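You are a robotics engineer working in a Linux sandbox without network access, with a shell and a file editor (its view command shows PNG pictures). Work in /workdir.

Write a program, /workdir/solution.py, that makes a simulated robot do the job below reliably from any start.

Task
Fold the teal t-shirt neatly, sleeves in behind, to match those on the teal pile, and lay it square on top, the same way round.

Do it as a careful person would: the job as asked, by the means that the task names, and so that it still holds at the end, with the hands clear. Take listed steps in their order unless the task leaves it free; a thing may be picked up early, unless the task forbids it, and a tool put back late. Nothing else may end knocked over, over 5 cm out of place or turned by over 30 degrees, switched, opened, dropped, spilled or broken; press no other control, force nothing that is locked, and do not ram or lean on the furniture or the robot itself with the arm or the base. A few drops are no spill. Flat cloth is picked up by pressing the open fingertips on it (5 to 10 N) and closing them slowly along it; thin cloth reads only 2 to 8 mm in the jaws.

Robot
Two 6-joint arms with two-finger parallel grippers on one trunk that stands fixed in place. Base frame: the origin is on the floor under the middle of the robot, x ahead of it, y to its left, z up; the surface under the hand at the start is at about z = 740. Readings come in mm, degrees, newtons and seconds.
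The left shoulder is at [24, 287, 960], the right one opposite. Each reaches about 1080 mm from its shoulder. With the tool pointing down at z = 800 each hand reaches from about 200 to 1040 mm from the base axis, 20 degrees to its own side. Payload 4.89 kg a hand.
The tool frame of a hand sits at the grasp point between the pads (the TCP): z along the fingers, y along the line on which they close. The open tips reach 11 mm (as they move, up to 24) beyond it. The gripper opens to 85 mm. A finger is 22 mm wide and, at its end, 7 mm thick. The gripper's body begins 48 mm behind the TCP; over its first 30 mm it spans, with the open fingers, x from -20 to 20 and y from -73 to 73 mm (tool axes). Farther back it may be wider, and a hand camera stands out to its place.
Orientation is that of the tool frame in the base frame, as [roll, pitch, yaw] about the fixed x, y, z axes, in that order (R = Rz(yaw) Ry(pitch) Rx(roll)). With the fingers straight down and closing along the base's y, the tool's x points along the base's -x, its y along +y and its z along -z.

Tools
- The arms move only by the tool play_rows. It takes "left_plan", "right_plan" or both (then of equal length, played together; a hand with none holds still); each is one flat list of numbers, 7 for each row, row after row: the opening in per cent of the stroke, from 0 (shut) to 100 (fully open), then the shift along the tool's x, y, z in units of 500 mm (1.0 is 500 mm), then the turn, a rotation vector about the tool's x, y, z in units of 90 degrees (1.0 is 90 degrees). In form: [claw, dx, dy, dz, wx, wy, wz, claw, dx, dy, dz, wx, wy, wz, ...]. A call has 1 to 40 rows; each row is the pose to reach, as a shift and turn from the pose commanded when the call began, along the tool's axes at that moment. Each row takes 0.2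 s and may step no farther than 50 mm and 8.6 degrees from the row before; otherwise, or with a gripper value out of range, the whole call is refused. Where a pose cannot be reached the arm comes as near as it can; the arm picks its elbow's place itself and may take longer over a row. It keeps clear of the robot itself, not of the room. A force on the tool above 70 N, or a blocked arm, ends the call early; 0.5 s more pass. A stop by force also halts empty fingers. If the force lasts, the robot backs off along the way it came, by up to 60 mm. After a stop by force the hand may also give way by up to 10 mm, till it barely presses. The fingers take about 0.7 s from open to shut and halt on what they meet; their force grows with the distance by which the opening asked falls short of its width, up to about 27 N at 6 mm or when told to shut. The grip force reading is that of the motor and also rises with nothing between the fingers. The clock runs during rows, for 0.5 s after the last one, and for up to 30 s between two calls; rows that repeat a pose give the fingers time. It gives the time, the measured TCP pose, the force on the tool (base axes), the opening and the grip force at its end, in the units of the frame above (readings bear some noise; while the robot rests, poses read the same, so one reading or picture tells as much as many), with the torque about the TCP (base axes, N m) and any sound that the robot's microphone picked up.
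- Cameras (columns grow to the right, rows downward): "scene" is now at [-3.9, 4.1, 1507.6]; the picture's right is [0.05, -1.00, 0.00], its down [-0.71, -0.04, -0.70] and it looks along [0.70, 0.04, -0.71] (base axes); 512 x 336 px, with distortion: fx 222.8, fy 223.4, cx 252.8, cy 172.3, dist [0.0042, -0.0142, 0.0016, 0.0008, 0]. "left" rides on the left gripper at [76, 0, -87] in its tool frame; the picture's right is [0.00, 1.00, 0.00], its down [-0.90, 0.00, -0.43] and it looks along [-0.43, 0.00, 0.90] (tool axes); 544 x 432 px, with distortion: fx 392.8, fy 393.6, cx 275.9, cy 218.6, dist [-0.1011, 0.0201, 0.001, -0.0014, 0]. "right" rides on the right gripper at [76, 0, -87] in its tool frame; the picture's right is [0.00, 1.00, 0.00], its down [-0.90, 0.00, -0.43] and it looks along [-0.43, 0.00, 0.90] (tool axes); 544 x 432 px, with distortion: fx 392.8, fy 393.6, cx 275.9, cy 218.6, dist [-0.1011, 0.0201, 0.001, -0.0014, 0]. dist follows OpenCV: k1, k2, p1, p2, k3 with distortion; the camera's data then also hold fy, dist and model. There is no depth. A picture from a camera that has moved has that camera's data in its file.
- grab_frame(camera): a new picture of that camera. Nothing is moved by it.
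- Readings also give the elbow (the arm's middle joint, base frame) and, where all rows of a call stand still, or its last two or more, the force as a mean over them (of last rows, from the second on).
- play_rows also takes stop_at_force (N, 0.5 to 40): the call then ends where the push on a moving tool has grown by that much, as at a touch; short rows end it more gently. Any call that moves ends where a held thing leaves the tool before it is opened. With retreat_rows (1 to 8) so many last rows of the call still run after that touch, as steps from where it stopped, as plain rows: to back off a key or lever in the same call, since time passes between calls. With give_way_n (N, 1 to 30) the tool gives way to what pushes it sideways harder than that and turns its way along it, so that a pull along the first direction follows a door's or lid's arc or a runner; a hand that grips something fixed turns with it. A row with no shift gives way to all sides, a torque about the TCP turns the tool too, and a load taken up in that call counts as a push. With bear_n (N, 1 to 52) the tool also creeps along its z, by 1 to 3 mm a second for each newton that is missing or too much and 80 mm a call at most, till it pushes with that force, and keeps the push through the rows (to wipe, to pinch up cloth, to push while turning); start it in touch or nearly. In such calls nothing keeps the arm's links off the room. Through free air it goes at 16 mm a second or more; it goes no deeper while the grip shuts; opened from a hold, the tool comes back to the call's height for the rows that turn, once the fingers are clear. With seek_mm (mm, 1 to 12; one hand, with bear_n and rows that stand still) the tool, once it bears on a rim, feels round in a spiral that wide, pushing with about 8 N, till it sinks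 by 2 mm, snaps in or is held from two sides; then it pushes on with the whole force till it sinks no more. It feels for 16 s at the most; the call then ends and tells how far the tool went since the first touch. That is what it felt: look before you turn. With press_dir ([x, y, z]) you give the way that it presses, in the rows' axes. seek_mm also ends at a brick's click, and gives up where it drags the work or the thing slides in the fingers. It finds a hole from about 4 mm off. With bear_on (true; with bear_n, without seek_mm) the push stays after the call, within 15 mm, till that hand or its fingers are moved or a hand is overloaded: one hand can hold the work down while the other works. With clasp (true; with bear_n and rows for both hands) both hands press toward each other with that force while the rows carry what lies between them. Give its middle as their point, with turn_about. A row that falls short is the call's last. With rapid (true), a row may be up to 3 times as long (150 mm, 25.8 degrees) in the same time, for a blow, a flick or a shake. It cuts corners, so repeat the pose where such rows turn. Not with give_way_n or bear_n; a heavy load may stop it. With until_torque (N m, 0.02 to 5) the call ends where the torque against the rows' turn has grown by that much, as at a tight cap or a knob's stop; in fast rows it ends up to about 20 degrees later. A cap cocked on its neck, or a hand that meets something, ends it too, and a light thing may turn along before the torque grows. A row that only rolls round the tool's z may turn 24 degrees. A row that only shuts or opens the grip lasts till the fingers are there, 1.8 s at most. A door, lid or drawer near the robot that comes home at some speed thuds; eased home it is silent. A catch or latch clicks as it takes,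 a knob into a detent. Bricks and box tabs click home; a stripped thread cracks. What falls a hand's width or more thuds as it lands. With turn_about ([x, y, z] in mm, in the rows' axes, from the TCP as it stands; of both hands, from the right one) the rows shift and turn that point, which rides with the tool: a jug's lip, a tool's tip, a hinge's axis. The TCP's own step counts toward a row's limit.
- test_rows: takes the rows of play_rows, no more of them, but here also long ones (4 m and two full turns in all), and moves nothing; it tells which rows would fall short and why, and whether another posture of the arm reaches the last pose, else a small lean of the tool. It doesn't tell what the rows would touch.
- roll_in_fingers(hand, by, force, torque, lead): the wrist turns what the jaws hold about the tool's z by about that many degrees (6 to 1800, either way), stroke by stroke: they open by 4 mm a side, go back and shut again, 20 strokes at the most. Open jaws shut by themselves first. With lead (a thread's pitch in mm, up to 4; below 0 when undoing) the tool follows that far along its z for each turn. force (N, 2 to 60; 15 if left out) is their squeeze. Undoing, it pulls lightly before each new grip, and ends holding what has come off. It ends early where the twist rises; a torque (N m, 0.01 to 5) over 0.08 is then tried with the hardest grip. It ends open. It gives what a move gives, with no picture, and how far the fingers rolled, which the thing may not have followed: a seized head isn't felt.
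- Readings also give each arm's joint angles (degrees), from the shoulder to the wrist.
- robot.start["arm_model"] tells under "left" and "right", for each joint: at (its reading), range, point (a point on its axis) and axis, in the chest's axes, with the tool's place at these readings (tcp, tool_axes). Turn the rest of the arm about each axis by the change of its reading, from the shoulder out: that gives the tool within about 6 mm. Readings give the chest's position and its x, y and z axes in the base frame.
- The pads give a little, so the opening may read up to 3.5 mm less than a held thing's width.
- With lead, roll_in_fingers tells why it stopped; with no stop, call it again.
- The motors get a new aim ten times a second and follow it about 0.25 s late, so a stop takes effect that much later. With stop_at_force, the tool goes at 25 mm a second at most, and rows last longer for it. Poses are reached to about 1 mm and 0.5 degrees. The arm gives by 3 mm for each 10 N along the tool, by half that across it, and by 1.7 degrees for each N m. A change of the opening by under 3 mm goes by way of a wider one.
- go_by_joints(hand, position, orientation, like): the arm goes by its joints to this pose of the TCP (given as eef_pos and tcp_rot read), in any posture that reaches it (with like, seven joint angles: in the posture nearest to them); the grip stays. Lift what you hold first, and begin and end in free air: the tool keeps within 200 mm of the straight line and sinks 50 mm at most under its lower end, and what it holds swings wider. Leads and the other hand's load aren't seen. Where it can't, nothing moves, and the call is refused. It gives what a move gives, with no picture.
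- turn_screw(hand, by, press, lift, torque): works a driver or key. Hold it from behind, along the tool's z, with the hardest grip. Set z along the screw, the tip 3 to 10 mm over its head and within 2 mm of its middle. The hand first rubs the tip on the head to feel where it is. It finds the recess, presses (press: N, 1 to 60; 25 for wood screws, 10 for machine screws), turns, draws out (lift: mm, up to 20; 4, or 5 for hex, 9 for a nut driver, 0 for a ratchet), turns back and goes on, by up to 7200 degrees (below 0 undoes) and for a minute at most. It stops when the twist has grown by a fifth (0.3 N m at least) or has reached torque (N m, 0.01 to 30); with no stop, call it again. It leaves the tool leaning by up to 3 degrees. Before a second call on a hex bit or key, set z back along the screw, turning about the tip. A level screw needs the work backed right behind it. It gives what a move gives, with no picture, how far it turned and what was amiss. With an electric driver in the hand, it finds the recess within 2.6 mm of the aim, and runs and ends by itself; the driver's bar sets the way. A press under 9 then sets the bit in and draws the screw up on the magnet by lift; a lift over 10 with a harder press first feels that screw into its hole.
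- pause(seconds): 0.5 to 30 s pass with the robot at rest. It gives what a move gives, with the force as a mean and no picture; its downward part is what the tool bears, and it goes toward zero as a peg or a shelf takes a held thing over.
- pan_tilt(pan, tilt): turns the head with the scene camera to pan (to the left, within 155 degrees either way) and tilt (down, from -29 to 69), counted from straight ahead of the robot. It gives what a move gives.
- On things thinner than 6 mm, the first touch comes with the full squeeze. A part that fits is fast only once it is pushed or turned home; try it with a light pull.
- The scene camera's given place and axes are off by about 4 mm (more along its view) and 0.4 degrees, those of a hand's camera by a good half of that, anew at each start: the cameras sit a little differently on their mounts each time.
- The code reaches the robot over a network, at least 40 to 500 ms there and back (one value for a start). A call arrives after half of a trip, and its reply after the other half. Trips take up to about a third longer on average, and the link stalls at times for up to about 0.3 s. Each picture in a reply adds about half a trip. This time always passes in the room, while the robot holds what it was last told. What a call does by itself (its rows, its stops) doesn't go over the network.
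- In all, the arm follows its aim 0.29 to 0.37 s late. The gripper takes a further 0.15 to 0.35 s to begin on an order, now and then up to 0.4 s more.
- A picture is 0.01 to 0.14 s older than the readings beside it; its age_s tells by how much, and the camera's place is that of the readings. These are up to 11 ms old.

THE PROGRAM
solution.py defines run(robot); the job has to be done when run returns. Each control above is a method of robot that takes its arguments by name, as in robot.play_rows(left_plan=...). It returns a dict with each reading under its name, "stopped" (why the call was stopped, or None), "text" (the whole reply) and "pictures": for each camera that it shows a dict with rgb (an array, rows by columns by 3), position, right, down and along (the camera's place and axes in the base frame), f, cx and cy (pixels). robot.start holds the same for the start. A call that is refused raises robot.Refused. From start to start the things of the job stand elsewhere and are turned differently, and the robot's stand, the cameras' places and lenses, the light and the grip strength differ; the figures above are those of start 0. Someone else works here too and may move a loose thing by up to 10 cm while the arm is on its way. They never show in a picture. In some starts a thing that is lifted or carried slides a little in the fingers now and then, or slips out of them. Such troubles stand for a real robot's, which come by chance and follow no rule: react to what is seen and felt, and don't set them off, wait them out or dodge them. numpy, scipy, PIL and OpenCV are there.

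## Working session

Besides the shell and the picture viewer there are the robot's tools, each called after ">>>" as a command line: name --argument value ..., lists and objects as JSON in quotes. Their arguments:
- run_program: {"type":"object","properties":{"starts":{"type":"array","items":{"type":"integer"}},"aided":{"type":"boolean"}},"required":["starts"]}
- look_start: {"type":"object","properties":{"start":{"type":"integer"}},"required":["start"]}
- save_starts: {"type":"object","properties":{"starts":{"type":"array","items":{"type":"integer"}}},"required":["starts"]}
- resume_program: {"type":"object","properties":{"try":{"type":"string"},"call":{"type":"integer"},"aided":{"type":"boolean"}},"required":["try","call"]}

Start 0 reads:
time: 0.0
left_eef_pos: [539.7, 152.5, 1089.3]
left_tcp_rot: [180.0, 0.0, 180.0]
left_contact_force: [-0.3, -0.1, -0.4]
left_wrist_torque: [0.01, 0.01, 0.01]
left_gripper_width: 85.0
left_grasp_force: 0.1
left_joint angles: [15.0, 5.9, 0.0, 91.6, 97.6, 90.0, 15.0]
left_elbow: [102.7, 401.2, 1380.5]
right_eef_pos: [580.6, -285.4, 992.8]
right_tcp_rot: [-180.0, 0.0, -180.0]
right_contact_force: [0.3, 1.0, 0.0]
right_wrist_torque: [-0.01, -0.01, -0.02]
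right_gripper_width: 85.3
right_grasp_force: 0.0
right_joint angles: [0.1, 7.7, 0.0, 104.2, 111.9, 90.0, 0.1]
right_elbow: [117.0, -413.3, 1377.4]
chest position: [0.1, 0.1, 959.9]
chest axes: [[1.0, 0.0, 0.0], [0.0, 1.0, 0.0], [0.0, 0.0, 1.0]]
head pan, tilt: [2.9, 45.3]
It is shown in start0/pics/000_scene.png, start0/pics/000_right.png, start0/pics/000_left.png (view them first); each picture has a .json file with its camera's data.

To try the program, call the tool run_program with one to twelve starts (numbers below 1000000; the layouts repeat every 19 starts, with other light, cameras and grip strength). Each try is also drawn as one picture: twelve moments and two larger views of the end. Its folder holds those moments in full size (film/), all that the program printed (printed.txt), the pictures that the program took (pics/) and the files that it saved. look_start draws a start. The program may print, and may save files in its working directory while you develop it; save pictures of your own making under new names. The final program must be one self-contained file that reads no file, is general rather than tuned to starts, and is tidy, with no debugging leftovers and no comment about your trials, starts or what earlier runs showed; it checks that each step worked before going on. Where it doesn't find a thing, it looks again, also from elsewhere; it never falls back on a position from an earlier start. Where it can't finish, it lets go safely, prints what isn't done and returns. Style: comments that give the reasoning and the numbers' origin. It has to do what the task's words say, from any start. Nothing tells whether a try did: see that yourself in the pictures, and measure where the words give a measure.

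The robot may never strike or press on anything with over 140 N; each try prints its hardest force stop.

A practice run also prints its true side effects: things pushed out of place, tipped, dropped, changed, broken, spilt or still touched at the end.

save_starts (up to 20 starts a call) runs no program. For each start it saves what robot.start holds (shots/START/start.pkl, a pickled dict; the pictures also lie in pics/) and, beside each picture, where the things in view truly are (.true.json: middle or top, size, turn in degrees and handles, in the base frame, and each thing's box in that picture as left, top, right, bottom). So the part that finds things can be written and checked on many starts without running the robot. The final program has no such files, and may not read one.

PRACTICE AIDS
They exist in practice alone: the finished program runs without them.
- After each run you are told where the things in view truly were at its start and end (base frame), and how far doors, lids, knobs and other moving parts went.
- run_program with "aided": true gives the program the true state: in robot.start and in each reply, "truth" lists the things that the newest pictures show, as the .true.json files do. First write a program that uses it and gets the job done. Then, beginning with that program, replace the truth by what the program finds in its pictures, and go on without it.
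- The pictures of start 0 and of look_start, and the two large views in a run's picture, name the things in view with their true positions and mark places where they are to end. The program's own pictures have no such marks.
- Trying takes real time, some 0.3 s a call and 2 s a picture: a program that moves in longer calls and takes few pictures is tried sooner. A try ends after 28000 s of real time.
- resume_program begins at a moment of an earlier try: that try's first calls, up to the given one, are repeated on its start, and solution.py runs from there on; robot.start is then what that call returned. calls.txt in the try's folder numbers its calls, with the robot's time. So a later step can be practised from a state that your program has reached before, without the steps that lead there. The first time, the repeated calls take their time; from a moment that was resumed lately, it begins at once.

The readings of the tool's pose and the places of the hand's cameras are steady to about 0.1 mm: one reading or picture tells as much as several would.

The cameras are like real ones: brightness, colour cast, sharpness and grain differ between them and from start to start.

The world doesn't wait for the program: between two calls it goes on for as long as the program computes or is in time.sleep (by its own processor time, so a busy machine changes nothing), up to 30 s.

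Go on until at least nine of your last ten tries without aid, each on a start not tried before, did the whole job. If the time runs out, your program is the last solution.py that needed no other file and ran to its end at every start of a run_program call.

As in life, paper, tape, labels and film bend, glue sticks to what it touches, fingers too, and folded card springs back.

```bash
cd /workdir; ls -laR . | head -50; cat start0/pics/*.json; nproc; free -g; python3 -V
```

```text
.:
total 16
drwxr-xr-x  4 agent agent 4096 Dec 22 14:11 .
drwxr-xr-x 22 root  root  4096 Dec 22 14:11 ..
drwxr-xr-x  2 agent agent 4096 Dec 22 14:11 pics
drwxr-xr-x  3 agent agent 4096 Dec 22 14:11 start0

./pics:
total 8
drwxr-xr-x 2 agent agent 4096 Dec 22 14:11 .
drwxr-xr-x 4 agent agent 4096 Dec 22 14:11 ..

./start0:
total 12
drwxr-xr-x 3 agent agent 4096 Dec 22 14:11 .
drwxr-xr-x 4 agent agent 4096 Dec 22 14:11 ..
drwxr-xr-x 2 agent agent 4096 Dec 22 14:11 pics

./start0/pics:
total 720
drwxr-xr-x 2 agent agent   4096 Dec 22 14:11 .
drwxr-xr-x 3 agent agent   4096 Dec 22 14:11 ..
-rw-r--r-- 1 agent agent    267 Jan  1  1970 000_left.json
-rw-r--r-- 1 agent agent 235470 Jan  1  1970 000_left.png
-rw-r--r-- 1 agent agent    270 Jan  1  1970 000_right.json
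-rw-r--r-- 1 agent agent 255633 Jan  1  1970 000_right.png
-rw-r--r-- 1 agent agent    269 Jan  1  1970 000_scene.json
-rw-r--r-- 1 agent agent 220874 Jan  1  1970 000_scene.png
{"position": [463.3, 152.0, 1176.0], "right": [-0.0013, 1.0, 0.0006], "down": [0.902, 0.0009, 0.4316], "along": [0.4316, 0.001, -0.902], "f": 392.8, "cx": 275.9, "cy": 218.6, "fy": 393.6, "dist": [-0.1011, 0.0201, 0.001, -0.0014, 0], "model": "radial", "age_s": 0.03}{"position": [504.8, -285.4, 1080.0], "right": [-0.0009, 1.0, 0.0003], "down": [0.9019, 0.0006, 0.432], "along": [0.432, 0.0007, -0.9019], "f": 392.8, "cx": 275.9, "cy": 218.6, "fy": 393.6, "dist": [-0.1011, 0.0201, 0.001, -0.0014, 0], "model": "radial", "age_s": 0.033}{"position": [-3.9, 4.1, 1507.6], "right": [0.05, -0.9987, 0.0], "down": [-0.7098, -0.0355, -0.7036], "along": [0.7027, 0.0352, -0.7106], "f": 222.8, "cx": 252.8, "cy": 172.3, "fy": 223.4, "dist": [0.0042, -0.0142, 0.0016, 0.0008, 0], "model": "radial", "age_s": 0.033}2
               total        used        free      shared  buff/cache   available
Mem:               3           0           3           0           0           3
Swap:              0           0           0
Python 3.13.15
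```

View /workdir/start0/pics/000_scene.png

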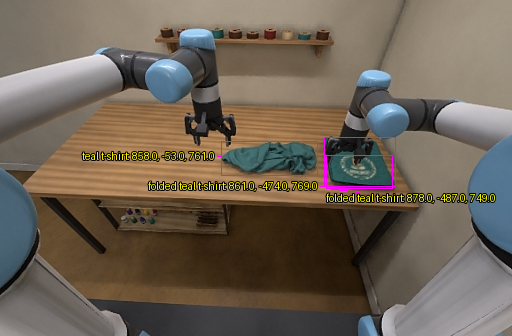

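View /workdir/start0/pics/000_right.png

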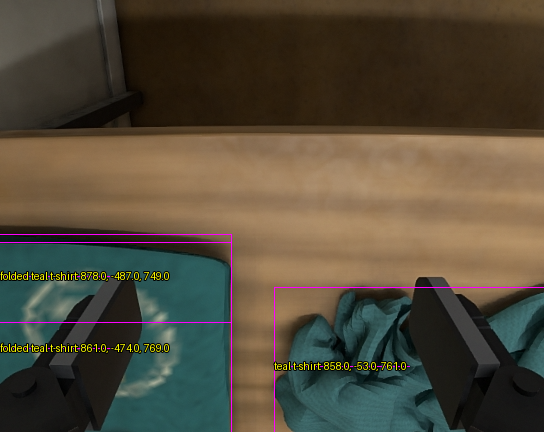

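View /workdir/start0/pics/000_left.png

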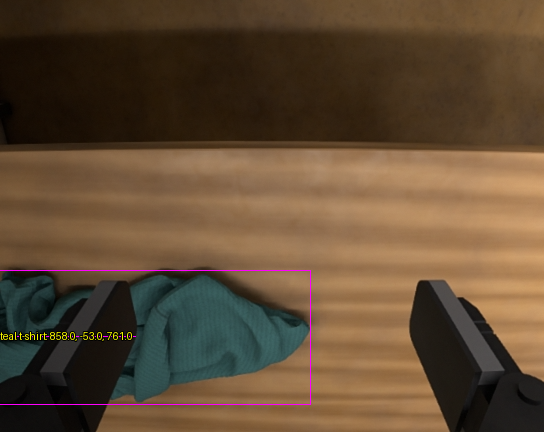

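>>> save_starts --starts '[0,1,2,3,4,5,6,7,8,9,10,11,12,13,14,15,16,17,18]'

```text
shots/0: start.pkl, pics/000_scene.true.json, pics/000_right.true.json, pics/000_left.true.json
shots/1: start.pkl, pics/000_scene.true.json, pics/000_right.true.json, pics/000_left.true.json
shots/2: start.pkl, pics/000_scene.true.json, pics/000_right.true.json, pics/000_left.true.json
shots/3: start.pkl, pics/000_scene.true.json, pics/000_right.true.json, pics/000_left.true.json
shots/4: start.pkl, pics/000_scene.true.json, pics/000_right.true.json, pics/000_left.true.json
shots/5: start.pkl, pics/000_scene.true.json, pics/000_right.true.json, pics/000_left.true.json
shots/6: start.pkl, pics/000_scene.true.json, pics/000_right.true.json, pics/000_left.true.json
shots/7: start.pkl, pics/000_scene.true.json, pics/000_right.true.json, pics/000_left.true.json
shots/8: start.pkl, pics/000_scene.true.json, pics/000_right.true.json, pics/000_left.true.json
shots/9: start.pkl, pics/000_scene.true.json, pics/000_right.true.json, pics/000_left.true.json
shots/10: start.pkl, pics/000_scene.true.json, pics/000_right.true.json, pics/000_left.true.json
shots/11: start.pkl, pics/000_scene.true.json, pics/000_right.true.json, pics/000_left.true.json
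shots/12: start.pkl, pics/000_scene.true.json, pics/000_right.true.json, pics/000_left.true.json
shots/13: start.pkl, pics/000_scene.true.json, pics/000_right.true.json, pics/000_left.true.json
shots/14: start.pkl, pics/000_scene.true.json, pics/000_right.true.json, pics/000_left.true.json
shots/15: start.pkl, pics/000_scene.true.json, pics/000_right.true.json, pics/000_left.true.json
shots/16: start.pkl, pics/000_scene.true.json, pics/000_right.true.json, pics/000_left.true.json
shots/17: start.pkl, pics/000_scene.true.json, pics/000_right.true.json, pics/000_left.true.json
shots/18: start.pkl, pics/000_scene.true.json, pics/000_right.true.json, pics/000_left.true.json
```

>>> look_start --start 1

```text
time: 0.0
left_eef_pos: [514.4, 222.4, 1046.9]
left_tcp_rot: [180.0, 0.0, -180.0]
left_contact_force: [0.8, 1.0, -0.1]
left_wrist_torque: [0.03, 0.02, 0.0]
left_gripper_width: 85.0
left_grasp_force: 0.1
left_joint angles: [7.8, -0.4, 0.0, 104.6, 104.2, 90.0, 7.8]
left_elbow: [54.3, 409.6, 1384.7]
right_eef_pos: [569.9, -338.2, 1014.8]
right_tcp_rot: [-180.0, 0.0, 180.0]
right_contact_force: [-0.6, -1.3, -0.2]
right_wrist_torque: [-0.01, 0.0, 0.02]
right_gripper_width: 85.1
right_grasp_force: 0.2
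right_joint angles: [-5.9, 3.8, 0.0, 105.2, 108.9, 90.0, -5.9]
right_elbow: [88.9, -415.1, 1386.4]
chest position: [0.0, 0.1, 960.1]
chest axes: [[1.0, 0.0, 0.0], [0.0, 1.0, 0.0], [0.0, 0.0, 1.0]]
head pan, tilt: [3.5, 43.5]
pictures: runs/002_start1/pics/000_scene.png, runs/002_start1/pics/000_right.png, runs/002_start1/pics/000_left.png
```

```bash
cd /workdir; ls -R shots/0; cat shots/0/pics/000_scene.true.json; echo; python3 -c "
import pickle
s=pickle.load(open('shots/0/start.pkl','rb'))
for k,v in s.items():
    if k=='pictures':
        for c,p in v.items(): print(c,{a:(b if a!='rgb' else b.shape) for a,b in p.items()})
    else: print(k,':',v)
"; pip list 2>/dev/null; which gcc g++ cc clang
```

```text
shots/0:
pics
start.pkl

shots/0/pics:
000_left.json
000_left.png
000_left.true.json
000_right.json
000_right.png
000_right.true.json
000_scene.json
000_scene.png
000_scene.true.json
{"time_s": 0.0, "things": [{"name": "teal t-shirt", "centre": [858.0, -53.0, 761.0], "corners": [[866.0, 184.0, 752.0], [816.0, 191.0, 760.0], [788.0, -263.0, 758.0], [931.0, -272.0, 742.0]], "top_z": 817.0, "own_corners": [[750.0, -203.0, 742.0], [793.0, -244.0, 742.0], [943.0, -48.0, 786.0], [806.0, -109.0, 767.0]], "lies_open": 0.24, "neck": [834.0, 120.0, 767.0], "box": [221, 141, 317, 175]}, {"name": "folded teal t-shirt", "centre": [861.0, -474.0, 769.0], "size": [286.0, 372.0, 20.0], "yaw": -93.0, "tilt": 0, "foot_top_z": [760.0, 779.0], "box": [324, 137, 395, 186]}, {"name": "folded teal t-shirt", "centre": [878.0, -487.0, 749.0], "size": [286.0, 372.0, 20.0], "yaw": -96.0, "tilt": 0, "foot_top_z": [736.0, 762.0], "box": [326, 155, 392, 188]}]}
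stopped : None
text : time: 0.0
left_eef_pos: [539.7, 152.5, 1089.3]
left_tcp_rot: [180.0, 0.0, 180.0]
left_contact_force: [-0.3, -0.1, -0.4]
left_wrist_torque: [0.01, 0.01, 0.01]
left_gripper_width: 85.0
left_grasp_force: 0.1
left_joint angles: [15.0, 5.9, 0.0, 91.6, 97.6, 90.0, 15.0]
left_elbow: [102.7, 401.2, 1380.5]
right_eef_pos: [580.6, -285.4, 992.8]
right_tcp_rot: [-180.0, 0.0, -180.0]
right_contact_force: [0.3, 1.0, 0.0]
right_wrist_torque: [-0.01, -0.01, -0.02]
right_gripper_width: 85.3
right_grasp_force: 0.0
right_joint angles: [0.1, 7.7, 0.0, 104.2, 111.9, 90.0, 0.1]
right_elbow: [117.0, -413.3, 1377.4]
chest position: [0.1, 0.1, 959.9]
chest axes: [[1.0, 0.0, 0.0], [0.0, 1.0, 0.0], [0.0, 0.0, 1.0]]
head pan, tilt: [2.9, 45.3]
time : 0.0
left_eef_pos : [539.7, 152.5, 1089.3]
left_tcp_rot : [180.0, 0.0, 180.0]
left_contact_force : [-0.3, -0.1, -0.4]
left_wrist_torque : [0.01, 0.01, 0.01]
left_gripper_width : 85.0
left_grasp_force : 0.1
left_joint angles : [15.0, 5.9, 0.0, 91.6, 97.6, 90.0, 15.0]
left_elbow : [102.7, 401.2, 1380.5]
right_eef_pos : [580.6, -285.4, 992.8]
right_tcp_rot : [-180.0, 0.0, -180.0]
right_contact_force : [0.3, 1.0, 0.0]
right_wrist_torque : [-0.01, -0.01, -0.02]
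right_gripper_width : 85.3
right_grasp_force : 0.0
right_joint angles : [0.1, 7.7, 0.0, 104.2, 111.9, 90.0, 0.1]
right_elbow : [117.0, -413.3, 1377.4]
chest position : [0.1, 0.1, 959.9]
chest axes : [[1.0, 0.0, 0.0], [0.0, 1.0, 0.0], [0.0, 0.0, 1.0]]
head pan, tilt : [2.9, 45.3]
scene {'position': array([  -3.9,    4.1, 1507.6]), 'right': array([ 0.05  , -0.9987,  0.    ]), 'down': array([-0.7098, -0.0355, -0.7036]), 'along': array([ 0.7027,  0.0352, -0.7106]), 'f': 222.8, 'cx': 252.8, 'cy': 172.3, 'fy': 223.4, 'dist': array([ 0.0042, -0.0142,  0.0016,  0.0008,  0.    ]), 'model': 'radial', 'age_s': 0.033, 'rgb': (336, 512, 3)}
right {'position': array([ 504.8, -285.4, 1080. ]), 'right': array([-9.e-04,  1.e+00,  3.e-04]), 'down': array([9.019e-01, 6.000e-04, 4.320e-01]), 'along': array([ 4.320e-01,  7.000e-04, -9.019e-01]), 'f': 392.8, 'cx': 275.9, 'cy': 218.6, 'fy': 393.6, 'dist': array([-0.1011,  0.0201,  0.001 , -0.0014,  0.    ]), 'model': 'radial', 'age_s': 0.033, 'rgb': (432, 544, 3)}
left {'position': array([ 463.3,  152. , 1176. ]), 'right': array([-1.3e-03,  1.0e+00,  6.0e-04]), 'down': array([9.020e-01, 9.000e-04, 4.316e-01]), 'along': array([ 0.4316,  0.001 , -0.902 ]), 'f': 392.8, 'cx': 275.9, 'cy': 218.6, 'fy': 393.6, 'dist': array([-0.1011,  0.0201,  0.001 , -0.0014,  0.    ]), 'model': 'radial', 'age_s': 0.03, 'rgb': (432, 544, 3)}
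arm_model : {'left': {'at': [15.03, 5.91, 0.0, 91.65, 97.56, 89.99, 15.04], 'range': [[-170.0, 170.0], [-95.0, 112.0], [0.0, 0.0], [2.0, 164.0], [-66.0, 273.0], [-170.0, 170.0], [-175.0, 175.0]], 'point': [[60.0, 420.0, 0.0], [24.2, 286.7, 0.0], [24.2, 286.7, 0.0], [100.4, 401.9, 422.7], [475.7, 301.1, 371.2], [442.8, 178.5, 371.2], [539.4, 152.5, 271.2]], 'axis': [[0.0, 0.0, -1.0], [0.2594, 0.9658, 0.0], [0.0, 0.0, 0.0], [0.2594, 0.9658, 0.0], [-0.2594, -0.9658, 0.0], [0.9658, -0.2594, 0.0002], [-0.0001, 0.0003, 1.0]], 'slides': [False, False, False, False, False, False, False], 'tcp': [539.4, 152.5, 129.2], 'tool_axes': [[-1.0, -0.0002, -0.0001], [-0.0002, 1.0, -0.0003], [0.0001, -0.0003, -1.0]]}, 'right': {'at': [0.08, 7.74, 0.0, 104.18, 111.91, 90.0, 0.08], 'range': [[-170.0, 170.0], [-95.0, 112.0], [0.0, 0.0], [2.0, 164.0], [-66.0, 273.0], [-170.0, 170.0], [-175.0, 175.0]], 'point': [[60.0, -420.0, 0.0], [59.8, -282.0, 0.0], [59.8, -282.0, 0.0], [117.2, -412.9, 421.1], [480.9, -412.4, 274.8], [480.7, -285.4, 274.8], [580.7, -285.3, 174.8]], 'axis': [[0.0, 0.0, 1.0], [-0.0014, 1.0, 0.0], [0.0, 0.0, 0.0], [-0.0014, 1.0, 0.0], [0.0014, -1.0, 0.0], [-1.0, -0.0014, 0.0], [0.0, -0.0001, -1.0]], 'slides': [False, False, False, False, False, False, False], 'tcp': [580.7, -285.3, 32.8], 'tool_axes': [[-1.0, 0.0, 0.0], [0.0, 1.0, -0.0001], [0.0, -0.0001, -1.0]]}}which: no gcc in (/usr/local/sbin:/usr/local/bin:/usr/sbin:/usr/bin:/sbin:/bin)
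which: no g++ in (/usr/local/sbin:/usr/local/bin:/usr/sbin:/usr/bin:/sbin:/bin)
which: no cc in (/usr/local/sbin:/usr/local/bin:/usr/sbin:/usr/bin:/sbin:/bin)
which: no clang in (/usr/local/sbin:/usr/local/bin:/usr/sbin:/usr/bin:/sbin:/bin)
```

```bash
cd /workdir; mkdir -p w; python3 -c "
import pickle,numpy as np,cv2,json
ims=[]
for i in range(19):
    s=pickle.load(open(f'shots/{i}/start.pkl','rb'))
    im=np.array(s['pictures']['scene']['rgb'])[:,:,::-1].copy()
    cv2.putText(im,str(i),(5,20),0,0.7,(0,0,255),2)
    ims.append(im)
    t=json.load(open(f'shots/{i}/pics/000_scene.true.json'))
    print(i,t)
ims.append(ims[0]*0)
for k in range(2):
    sub=ims[k*12:k*12+12]
    rows=[np.hstack(sub[r*3:r*3+3]+[ims[0]*0]*(3-len(sub[r*3:r*3+3]))) for r in range((len(sub)+2)//3)]
    cv2.imwrite(f'w/all{k}.png',np.vstack(rows))
"
```

```text
0 {'time_s': 0.0, 'things': [{'name': 'teal t-shirt', 'centre': [858.0, -53.0, 761.0], 'corners': [[866.0, 184.0, 752.0], [816.0, 191.0, 760.0], [788.0, -263.0, 758.0], [931.0, -272.0, 742.0]], 'top_z': 817.0, 'own_corners': [[750.0, -203.0, 742.0], [793.0, -244.0, 742.0], [943.0, -48.0, 786.0], [806.0, -109.0, 767.0]], 'lies_open': 0.24, 'neck': [834.0, 120.0, 767.0], 'box': [221, 141, 317, 175]}, {'name': 'folded teal t-shirt', 'centre': [861.0, -474.0, 769.0], 'size': [286.0, 372.0, 20.0], 'yaw': -93.0, 'tilt': 0, 'foot_top_z': [760.0, 779.0], 'box': [324, 137, 395, 186]}, {'name': 'folded teal t-shirt', 'centre': [878.0, -487.0, 749.0], 'size': [286.0, 372.0, 20.0], 'yaw': -96.0, 'tilt': 0, 'foot_top_z': [736.0, 762.0], 'box': [326, 155, 392, 188]}]}
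1 {'time_s': 0.0, 'things': [{'name': 'teal t-shirt', 'centre': [810.0, -39.0, 761.0], 'corners': [[786.0, 207.0, 760.0], [725.0, -243.0, 758.0], [867.0, -263.0, 742.0], [835.0, 196.0, 752.0]], 'top_z': 817.0, 'own_corners': [[691.0, -181.0, 742.0], [732.0, -225.0, 742.0], [895.0, -40.0, 786.0], [755.0, -91.0, 767.0]], 'lies_open': 0.24, 'neck': [799.0, 135.0, 767.0], 'box': [220, 156, 318, 194]}, {'name': 'folded teal t-shirt', 'centre': [862.0, -488.0, 769.0], 'size': [286.0, 372.0, 20.0], 'yaw': -88.0, 'tilt': 0, 'foot_top_z': [760.0, 779.0], 'box': [327, 147, 404, 196]}, {'name': 'folded teal t-shirt', 'centre': [880.0, -494.0, 749.0], 'size': [286.0, 372.0, 20.0], 'yaw': -91.0, 'tilt': 0, 'foot_top_z': [736.0, 762.0], 'box': [330, 160, 401, 198]}]}
2 {'time_s': 0.0, 'things': [{'name': 'teal t-shirt', 'centre': [799.0, -152.0, 761.0], 'corners': [[787.0, 85.0, 752.0], [736.0, 88.0, 760.0], [748.0, -367.0, 758.0], [891.0, -363.0, 742.0]], 'top_z': 817.0, 'own_corners': [[705.0, -310.0, 742.0], [752.0, -348.0, 742.0], [884.0, -139.0, 786.0], [753.0, -212.0, 767.0]], 'lies_open': 0.24, 'neck': [761.0, 18.0, 767.0], 'box': [142, 131, 244, 185]}, {'name': 'folded teal t-shirt', 'centre': [815.0, -584.0, 769.0], 'size': [286.0, 372.0, 20.0], 'yaw': -91.0, 'tilt': 0, 'foot_top_z': [760.0, 779.0], 'box': [242, 107, 318, 157]}, {'name': 'folded teal t-shirt', 'centre': [832.0, -593.0, 749.0], 'size': [286.0, 372.0, 20.0], 'yaw': -93.0, 'tilt': 0, 'foot_top_z': [736.0, 762.0], 'box': [246, 128, 317, 158]}]}
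3 {'time_s': 0.0, 'things': [{'name': 'teal t-shirt', 'centre': [801.0, -94.0, 761.0], 'corners': [[872.0, 143.0, 760.0], [645.0, -251.0, 758.0], [768.0, -322.0, 742.0], [913.0, 114.0, 752.0]], 'top_z': 817.0, 'own_corners': [[637.0, -180.0, 742.0], [658.0, -237.0, 742.0], [879.0, -128.0, 786.0], [730.0, -121.0, 767.0]], 'lies_open': 0.24, 'neck': [857.0, 71.0, 767.0], 'box': [183, 139, 287, 182]}, {'name': 'folded teal t-shirt', 'centre': [798.0, -526.0, 769.0], 'size': [286.0, 372.0, 20.0], 'yaw': -89.0, 'tilt': 0, 'foot_top_z': [760.0, 779.0], 'box': [288, 121, 367, 172]}, {'name': 'folded teal t-shirt', 'centre': [816.0, -533.0, 749.0], 'size': [286.0, 372.0, 20.0], 'yaw': -92.0, 'tilt': 0, 'foot_top_z': [736.0, 762.0], 'box': [291, 138, 366, 173]}]}
4 {'time_s': 0.0, 'things': [{'name': 'teal t-shirt', 'centre': [797.0, -16.0, 761.0], 'corners': [[770.0, 219.0, 752.0], [720.0, 219.0, 760.0], [759.0, -234.0, 758.0], [901.0, -222.0, 742.0]], 'top_z': 817.0, 'own_corners': [[712.0, -180.0, 742.0], [761.0, -215.0, 742.0], [881.0, 1.0, 786.0], [755.0, -79.0, 767.0]], 'lies_open': 0.24, 'neck': [749.0, 151.0, 767.0], 'box': [206, 151, 323, 195]}]}
5 {'time_s': 0.0, 'things': [{'name': 'teal t-shirt', 'centre': [837.0, -22.0, 761.0], 'corners': [[904.0, 216.0, 760.0], [684.0, -182.0, 758.0], [809.0, -251.0, 742.0], [946.0, 188.0, 752.0]], 'top_z': 817.0, 'own_corners': [[675.0, -111.0, 742.0], [697.0, -167.0, 742.0], [916.0, -54.0, 786.0], [767.0, -50.0, 767.0]], 'lies_open': 0.24, 'neck': [890.0, 144.0, 767.0], 'box': [185, 165, 282, 206]}, {'name': 'folded teal t-shirt', 'centre': [799.0, -488.0, 769.0], 'size': [286.0, 372.0, 20.0], 'yaw': -90.0, 'tilt': 0, 'foot_top_z': [760.0, 779.0], 'box': [294, 156, 372, 205]}, {'name': 'folded teal t-shirt', 'centre': [817.0, -496.0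, 749.0], 'size': [286.0, 372.0, 20.0], 'yaw': -92.0, 'tilt': 0, 'foot_top_z': [736.0, 762.0], 'box': [298, 174, 370, 207]}]}
6 {'time_s': 0.0, 'things': [{'name': 'teal t-shirt', 'centre': [831.0, -27.0, 761.0], 'corners': [[815.0, 210.0, 752.0], [765.0, 212.0, 760.0], [782.0, -242.0, 758.0], [924.0, -237.0, 742.0]], 'top_z': 817.0, 'own_corners': [[738.0, -186.0, 742.0], [785.0, -223.0, 742.0], [915.0, -13.0, 786.0], [785.0, -87.0, 767.0]], 'lies_open': 0.24, 'neck': [791.0, 143.0, 767.0], 'box': [183, 138, 287, 178]}, {'name': 'folded teal t-shirt', 'centre': [819.0, -488.0, 769.0], 'size': [286.0, 372.0, 20.0], 'yaw': -89.0, 'tilt': 0, 'foot_top_z': [760.0, 779.0], 'box': [300, 129, 380, 180]}]}
7 {'time_s': 0.0, 'things': [{'name': 'teal t-shirt', 'centre': [792.0, -7.0, 761.0], 'corners': [[832.0, 237.0, 760.0], [658.0, -183.0, 758.0], [790.0, -238.0, 742.0], [877.0, 214.0, 752.0]], 'top_z': 817.0, 'own_corners': [[641.0, -113.0, 742.0], [669.0, -167.0, 742.0], [875.0, -30.0, 786.0], [726.0, -43.0, 767.0]], 'lies_open': 0.24, 'neck': [826.0, 164.0, 767.0], 'box': [221, 147, 321, 194]}, {'name': 'folded teal t-shirt', 'centre': [824.0, -484.0, 769.0], 'size': [286.0, 372.0, 20.0], 'yaw': -88.0, 'tilt': 0, 'foot_top_z': [760.0, 779.0], 'box': [337, 143, 419, 196]}, {'name': 'folded teal t-shirt', 'centre': [842.0, -489.0, 749.0], 'size': [286.0, 372.0, 20.0], 'yaw': -90.0, 'tilt': 0, 'foot_top_z': [736.0, 762.0], 'box': [339, 155, 416, 199]}]}
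8 {'time_s': 0.0, 'things': [{'name': 'teal t-shirt', 'centre': [774.0, -16.0, 761.0], 'corners': [[767.0, 232.0, 760.0], [675.0, -213.0, 758.0], [815.0, -242.0, 742.0], [827.0, 203.0, 755.0]], 'top_z': 817.0, 'own_corners': [[646.0, -148.0, 742.0], [683.0, -196.0, 742.0], [859.0, -23.0, 786.0], [715.0, -63.0, 767.0]], 'lies_open': 0.24, 'neck': [776.0, 159.0, 767.0], 'box': [198, 155, 309, 198]}, {'name': 'folded teal t-shirt', 'centre': [847.0, -490.0, 769.0], 'size': [286.0, 372.0, 20.0], 'yaw': -89.0, 'tilt': 0, 'foot_top_z': [760.0, 779.0], 'box': [323, 138, 407, 190]}, {'name': 'folded teal t-shirt', 'centre': [864.0, -497.0, 749.0], 'size': [286.0, 372.0, 20.0], 'yaw': -92.0, 'tilt': 0, 'foot_top_z': [736.0, 762.0], 'box': [327, 155, 404, 192]}]}
9 {'time_s': 0.0, 'things': [{'name': 'teal t-shirt', 'centre': [776.0, -53.0, 761.0], 'corners': [[751.0, 193.0, 760.0], [692.0, -258.0, 758.0], [833.0, -277.0, 742.0], [800.0, 182.0, 752.0]], 'top_z': 817.0, 'own_corners': [[658.0, -195.0, 742.0], [698.0, -240.0, 742.0], [861.0, -54.0, 786.0], [721.0, -105.0, 767.0]], 'lies_open': 0.24, 'neck': [765.0, 120.0, 767.0], 'box': [139, 178, 242, 225]}, {'name': 'folded teal t-shirt', 'centre': [841.0, -479.0, 769.0], 'size': [286.0, 372.0, 20.0], 'yaw': -89.0, 'tilt': 0, 'foot_top_z': [760.0, 779.0], 'box': [238, 151, 308, 197]}, {'name': 'folded teal t-shirt', 'centre': [859.0, -487.0, 749.0], 'size': [286.0, 372.0, 20.0], 'yaw': -92.0, 'tilt': 0, 'foot_top_z': [736.0, 762.0], 'box': [246, 176, 307, 198]}]}
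10 {'time_s': 0.0, 'things': [{'name': 'teal t-shirt', 'centre': [813.0, -34.0, 761.0], 'corners': [[760.0, 197.0, 752.0], [710.0, 192.0, 760.0], [799.0, -254.0, 758.0], [939.0, -226.0, 742.0]], 'top_z': 817.0, 'own_corners': [[747.0, -206.0, 742.0], [800.0, -235.0, 742.0], [894.0, -7.0, 786.0], [778.0, -100.0, 767.0]], 'lies_open': 0.24, 'neck': [746.0, 127.0, 767.0], 'box': [185, 136, 280, 181]}, {'name': 'folded teal t-shirt', 'centre': [836.0, -480.0, 769.0], 'size': [286.0, 372.0, 20.0], 'yaw': -87.0, 'tilt': 0, 'foot_top_z': [760.0, 779.0], 'box': [288, 126, 363, 173]}, {'name': 'folded teal t-shirt', 'centre': [852.0, -484.0, 749.0], 'size': [286.0, 372.0, 20.0], 'yaw': -90.0, 'tilt': 0, 'foot_top_z': [736.0, 762.0], 'box': [293, 144, 361, 174]}]}
11 {'time_s': 0.0, 'things': [{'name': 'teal t-shirt', 'centre': [785.0, -76.0, 761.0], 'corners': [[792.0, 161.0, 752.0], [742.0, 168.0, 760.0], [716.0, -286.0, 758.0], [858.0, -294.0, 742.0]], 'top_z': 817.0, 'own_corners': [[677.0, -226.0, 742.0], [721.0, -268.0, 742.0], [870.0, -71.0, 786.0], [734.0, -132.0, 767.0]], 'lies_open': 0.24, 'neck': [761.0, 97.0, 767.0], 'box': [176, 165, 297, 213]}, {'name': 'folded teal t-shirt', 'centre': [870.0, -526.0, 769.0], 'size': [286.0, 372.0, 20.0], 'yaw': -91.0, 'tilt': 0, 'foot_top_z': [760.0, 779.0], 'box': [301, 142, 388, 194]}, {'name': 'folded teal t-shirt', 'centre': [887.0, -536.0, 749.0], 'size': [286.0, 372.0, 20.0], 'yaw': -94.0, 'tilt': 0, 'foot_top_z': [736.0, 762.0], 'box': [306, 160, 387, 195]}]}
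12 {'time_s': 0.0, 'things': [{'name': 'teal t-shirt', 'centre': [859.0, -134.0, 761.0], 'corners': [[870.0, 103.0, 752.0], [820.0, 110.0, 760.0], [788.0, -343.0, 758.0], [930.0, -354.0, 742.0]], 'top_z': 817.0, 'own_corners': [[750.0, -283.0, 742.0], [793.0, -325.0, 742.0], [945.0, -130.0, 786.0], [808.0, -189.0, 767.0]], 'lies_open': 0.24, 'neck': [838.0, 39.0, 767.0], 'box': [200, 145, 312, 186]}, {'name': 'folded teal t-shirt', 'centre': [868.0, -576.0, 769.0], 'size': [286.0, 372.0, 20.0], 'yaw': -91.0, 'tilt': 0, 'foot_top_z': [760.0, 779.0], 'box': [318, 132, 405, 184]}, {'name': 'folded teal t-shirt', 'centre': [885.0, -585.0, 749.0], 'size': [286.0, 372.0, 20.0], 'yaw': -93.0, 'tilt': 0, 'foot_top_z': [736.0, 762.0], 'box': [321, 147, 403, 186]}]}
13 {'time_s': 0.0, 'things': [{'name': 'teal t-shirt', 'centre': [859.0, -30.0, 761.0], 'corners': [[831.0, 216.0, 760.0], [778.0, -236.0, 758.0], [920.0, -253.0, 742.0], [880.0, 206.0, 752.0]], 'top_z': 817.0, 'own_corners': [[743.0, -174.0, 742.0], [784.0, -218.0, 742.0], [945.0, -30.0, 786.0], [805.0, -83.0, 767.0]], 'lies_open': 0.24, 'neck': [846.0, 143.0, 767.0], 'box': [205, 143, 312, 181]}]}
14 {'time_s': 0.0, 'things': [{'name': 'teal t-shirt', 'centre': [802.0, -149.0, 761.0], 'corners': [[773.0, 86.0, 752.0], [723.0, 85.0, 760.0], [766.0, -367.0, 758.0], [908.0, -354.0, 742.0]], 'top_z': 817.0, 'own_corners': [[719.0, -314.0, 742.0], [768.0, -348.0, 742.0], [886.0, -131.0, 786.0], [760.0, -212.0, 767.0]], 'lies_open': 0.24, 'neck': [752.0, 18.0, 767.0], 'box': [190, 142, 305, 194]}, {'name': 'folded teal t-shirt', 'centre': [831.0, -580.0, 769.0], 'size': [286.0, 372.0, 20.0], 'yaw': -85.0, 'tilt': 0, 'foot_top_z': [760.0, 779.0], 'box': [305, 125, 398, 182]}, {'name': 'folded teal t-shirt', 'centre': [848.0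, -582.0, 749.0], 'size': [286.0, 372.0, 20.0], 'yaw': -88.0, 'tilt': 0, 'foot_top_z': [736.0, 762.0], 'box': [306, 140, 396, 184]}]}
15 {'time_s': 0.0, 'things': [{'name': 'teal t-shirt', 'centre': [806.0, -31.0, 761.0], 'corners': [[775.0, 204.0, 752.0], [725.0, 203.0, 760.0], [772.0, -249.0, 758.0], [914.0, -235.0, 742.0]], 'top_z': 817.0, 'own_corners': [[724.0, -196.0, 742.0], [774.0, -230.0, 742.0], [890.0, -12.0, 786.0], [765.0, -94.0, 767.0]], 'lies_open': 0.24, 'neck': [755.0, 135.0, 767.0], 'box': [184, 206, 283, 250]}]}
16 {'time_s': 0.0, 'things': [{'name': 'teal t-shirt', 'centre': [767.0, -61.0, 761.0], 'corners': [[754.0, 176.0, 752.0], [704.0, 179.0, 760.0], [717.0, -276.0, 758.0], [860.0, -272.0, 742.0]], 'top_z': 817.0, 'own_corners': [[673.0, -219.0, 742.0], [720.0, -257.0, 742.0], [852.0, -48.0, 786.0], [721.0, -121.0, 767.0]], 'lies_open': 0.24, 'neck': [729.0, 109.0, 767.0], 'box': [144, 160, 251, 213]}, {'name': 'folded teal t-shirt', 'centre': [795.0, -537.0, 769.0], 'size': [286.0, 372.0, 20.0], 'yaw': -90.0, 'tilt': 0, 'foot_top_z': [760.0, 779.0], 'box': [259, 136, 336, 186]}, {'name': 'folded teal t-shirt', 'centre': [813.0, -545.0, 749.0], 'size': [286.0, 372.0, 20.0], 'yaw': -92.0, 'tilt': 0, 'foot_top_z': [736.0, 762.0], 'box': [265, 158, 335, 188]}]}
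17 {'time_s': 0.0, 'things': [{'name': 'teal t-shirt', 'centre': [869.0, -128.0, 761.0], 'corners': [[862.0, 120.0, 760.0], [770.0, -325.0, 758.0], [910.0, -354.0, 742.0], [922.0, 91.0, 755.0]], 'top_z': 817.0, 'own_corners': [[741.0, -260.0, 742.0], [778.0, -308.0, 742.0], [954.0, -135.0, 786.0], [810.0, -175.0, 767.0]], 'lies_open': 0.24, 'neck': [871.0, 47.0, 767.0], 'box': [138, 191, 236, 234]}, {'name': 'folded teal t-shirt', 'centre': [799.0, -585.0, 769.0], 'size': [286.0, 372.0, 20.0], 'yaw': -88.0, 'tilt': 0, 'foot_top_z': [760.0, 779.0], 'box': [242, 173, 315, 220]}, {'name': 'folded teal t-shirt', 'centre': [817.0, -590.0, 749.0], 'size': [286.0, 372.0, 20.0], 'yaw': -91.0, 'tilt': 0, 'foot_top_z': [736.0, 762.0], 'box': [247, 192, 314, 221]}]}
18 {'time_s': 0.0, 'things': [{'name': 'teal t-shirt', 'centre': [863.0, -32.0, 761.0], 'corners': [[878.0, 204.0, 752.0], [828.0, 213.0, 760.0], [788.0, -240.0, 758.0], [930.0, -253.0, 742.0]], 'top_z': 817.0, 'own_corners': [[751.0, -179.0, 742.0], [794.0, -222.0, 742.0], [949.0, -29.0, 786.0], [811.0, -86.0, 767.0]], 'lies_open': 0.24, 'neck': [845.0, 141.0, 767.0], 'box': [209, 148, 312, 185]}, {'name': 'folded teal t-shirt', 'centre': [831.0, -481.0, 769.0], 'size': [286.0, 372.0, 20.0], 'yaw': -88.0, 'tilt': 0, 'foot_top_z': [760.0, 779.0], 'box': [325, 147, 409, 200]}, {'name': 'folded teal t-shirt', 'centre': [849.0, -487.0, 749.0], 'size': [286.0, 372.0, 20.0], 'yaw': -91.0, 'tilt': 0, 'foot_top_z': [736.0, 762.0], 'box': [328, 163, 406, 202]}]}
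```

View /workdir/w/all0.png

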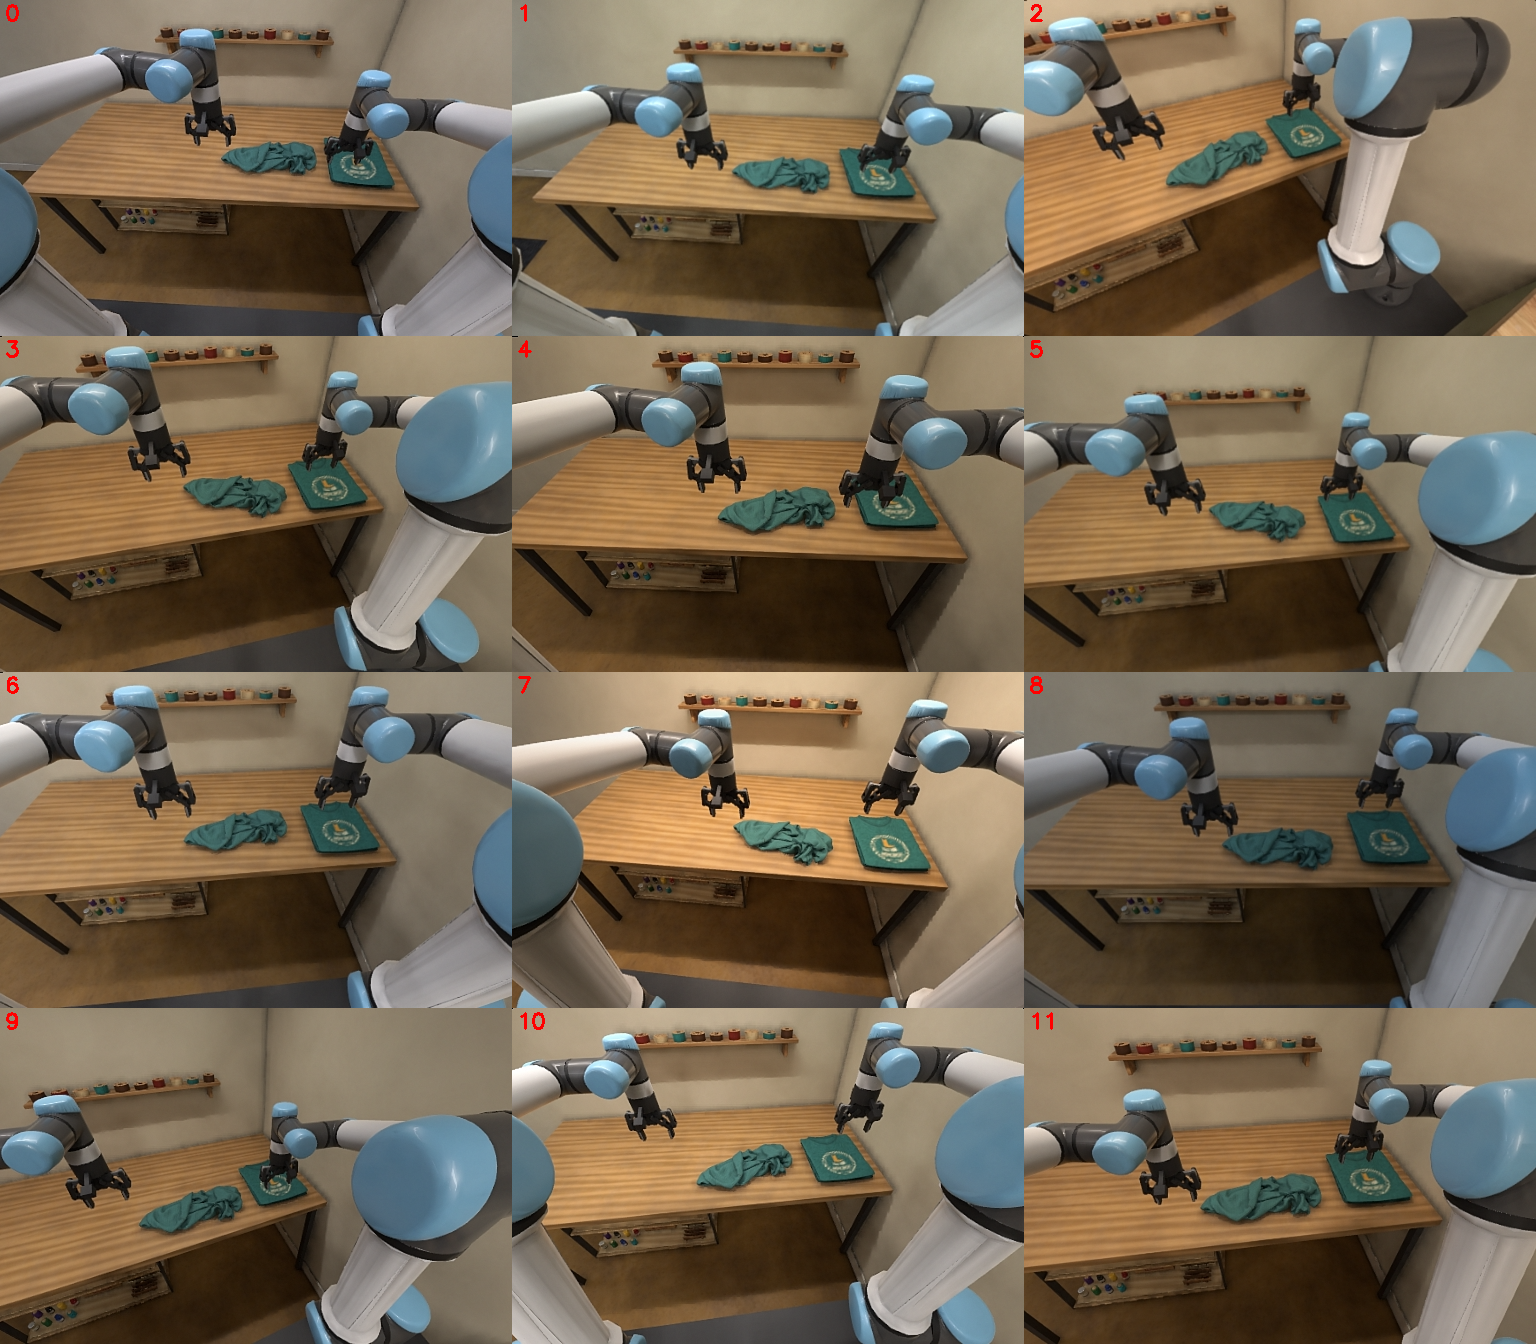

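View /workdir/w/all1.png

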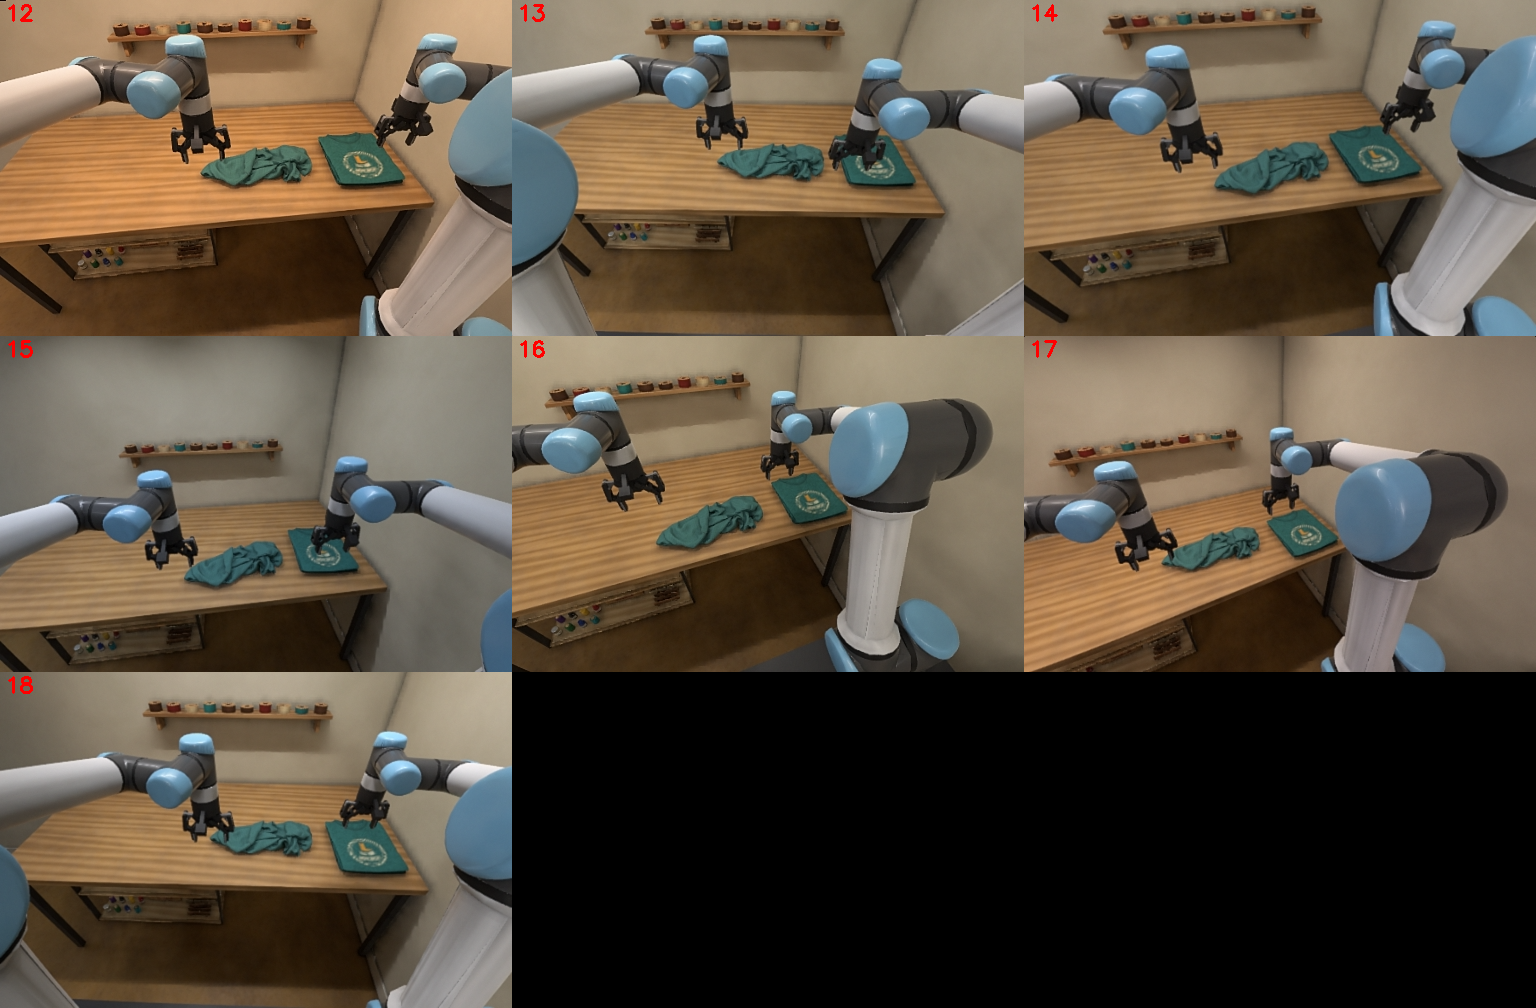

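```bash
cd /workdir; python3 -c "
import numpy,scipy,cv2,PIL
print(numpy.__version__,scipy.__version__,cv2.__version__,PIL.__version__)
import pkgutil
print([m.name for m in pkgutil.iter_modules() if 'site-packages' in str(m.module_finder)])
"
```

```text
2.3.5 1.16.1 4.12.0 12.3.0
['OpenGL', 'PIL', 'absl', 'etils', 'fsspec', 'glfw', 'importlib_resources', 'mujoco', 'numpy', 'scipy', 'typing_extensions', 'zipp']
```

```bash
cd /workdir; mkdir -p src; cat > src/base0.py <<'EOF'
import time, pickle, os
import numpy as np, cv2
from scipy.spatial.transform import Rotation as Rot, Slerp

HANDS = ("left", "right")
TABLE = 740.0

def unit(v):
    v = np.asarray(v, float)
    return v / np.linalg.norm(v)

def tool(yaw=0.0, lean=0.0, toward=0.0):
    """yaw 0: closing along y, camera on the robot's side; fingers lean by `lean` toward azimuth `toward`."""
    R = Rot.from_euler("z", yaw, degrees=True) * Rot.from_matrix(np.diag([-1.0, 1, -1]))
    a = np.radians(toward)
    return Rot.from_rotvec(np.radians(lean) * np.array([np.sin(a), -np.cos(a), 0])) * R

class Bot:
    def __init__(self, robot):
        self.r = robot
        self.last = robot.start
        self.claw = {h: (100.0 if robot.start[h + "_gripper_width"] > 60 else (0.0 if robot.start[h + "_gripper_width"] < 20 else robot.start[h + "_gripper_width"]/0.85)) for h in HANDS}
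        self.t0 = time.time()
        self.n = 0
    def pos(self, h): return np.array(self.last[h + "_eef_pos"], float)
    def rot(self, h): return Rot.from_euler("xyz", self.last[h + "_tcp_rot"], degrees=True)
    def note(self, rep):
        self.last = {**self.last, **rep}
        return rep
    def show(self, tag=""):
        l = self.last
        print(f"[{tag}] t={l['time']:.1f} real={time.time()-self.t0:.0f}", "stopped:", l.get("stopped"))
        for h in HANDS:
            print("   ", h, l[h + "_eef_pos"], l[h + "_tcp_rot"], "F", l[h + "_contact_force"], "w", l[h + "_gripper_width"], "g", l[h + "_grasp_force"])
        for t in l.get("truth", {}).get("things", []) if isinstance(l.get("truth"), dict) else (l.get("truth") or []):
            if t["name"] == "teal t-shirt": print("    ", {k: v for k, v in t.items() if k not in ("name", "box", "corners")})
    def rows(self, paths, **kw):
        """paths: hand -> list of (pos, rot, claw) rows"""
        n = len(next(iter(paths.values())))
        for s in range(0, n, 40):
            args = {}
            for h, path in paths.items():
                p0, R0 = self.pos(h), self.rot(h)
                flat = []
                for p, R, c in path[s:s + 40]:
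                    flat += [float(c), *(R0.inv().apply(p - p0) / 500), *((R0.inv() * R).as_rotvec() / (np.pi / 2))]
                    self.claw[h] = c
                args[h + "_plan"] = [float(x) for x in flat]
            rep = self.note(self.r.play_rows(**args, **kw))
            if rep["stopped"]:
                print("STOP", rep["stopped"])
                break
        return rep
    def move(self, step=45.0, turn=8.0, hold=0, opts={}, **goals):
        """goals: hand -> waypoint or list of waypoints (pos, rot[, claw])"""
        goals = {h: (g if isinstance(g, list) else [g]) for h, g in goals.items()}
        cur = {h: (self.pos(h), self.rot(h), self.claw[h]) for h in goals}
        paths = {h: [] for h in goals}
        for k in range(len(next(iter(goals.values())))):
            nxt, n = {}, 1
            for h, g in goals.items():
                w = g[k]
                p = cur[h][0] if w[0] is None else np.array(w[0], float)
                R = cur[h][1] if w[1] is None else w[1]
                nxt[h] = (p, R, w[2] if len(w) > 2 else cur[h][2])
                n = max(n, np.linalg.norm(p - cur[h][0]) / step, np.degrees((cur[h][1].inv() * R).magnitude()) / turn)
            n = int(np.ceil(n))
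            for h in goals:
                (p0, R0, c0), (p1, R1, c1) = cur[h], nxt[h]
                rv = (R0.inv() * R1).as_rotvec()
                for i in range(1, n + 1):
                    paths[h].append((p0 + (p1 - p0) * i / n, R0 * Rot.from_rotvec(rv * i / n), c0 + (c1 - c0) * i / n))
            cur = nxt
        for h in goals: paths[h] += [paths[h][-1]] * hold
        return self.rows(paths, **opts)
    def pic(self, cam, tag=None):
        rep = self.note(self.r.grab_frame(camera=cam))
        p = rep["pictures"][cam]
        if tag: pickle.dump(p, open(f"{tag}.pkl", "wb"))
        return p
EOF
cat > src/e1.py <<'EOF'
def run(robot):
    b = Bot(robot)
    print(os.getcwd(), os.listdir("."), os.listdir("/workdir") if os.path.exists("/workdir") else None)
    print(robot.start.get("truth"))
    rep = b.move(left=([650, 100, 1200], tool(0, -15)), right=([700, -480, 1150], tool(0, -15)))
    print(rep.keys()); print(rep["text"]); print(rep["pictures"].keys())
    b.show("a")
    b.pic("left", "l1"); b.pic("right", "r1"); b.show("b")
    b.move(left=([650, 450, 1200], tool(0, 0)), right=([750, -100, 1000], tool(0, -15)))
    b.pic("left", "l2"); b.pic("right", "r2"); b.show("c")
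    b.move(right=([600, -500, 1200], tool(0, 0)))
    b.note(robot.pan_tilt(pan=0, tilt=40))
    b.pic("scene", "s1"); b.show("d")
    b.move(left=([835, 150, 820], tool(90, 0), 60))
    b.move(left=([835, 150, 745], tool(90, 0), 60), step=10, opts=dict(stop_at_force=6)); b.show("down")
    b.move(left=(None, None, 0), hold=4); b.show("shut")
    b.move(left=([750, 100, 1500], tool(90, 60, 0))); b.show("up")
    b.pic("scene", "s2"); b.show("e")
EOF
cat src/base0.py src/e1.py > solution.py
```

```text
(no output)
```

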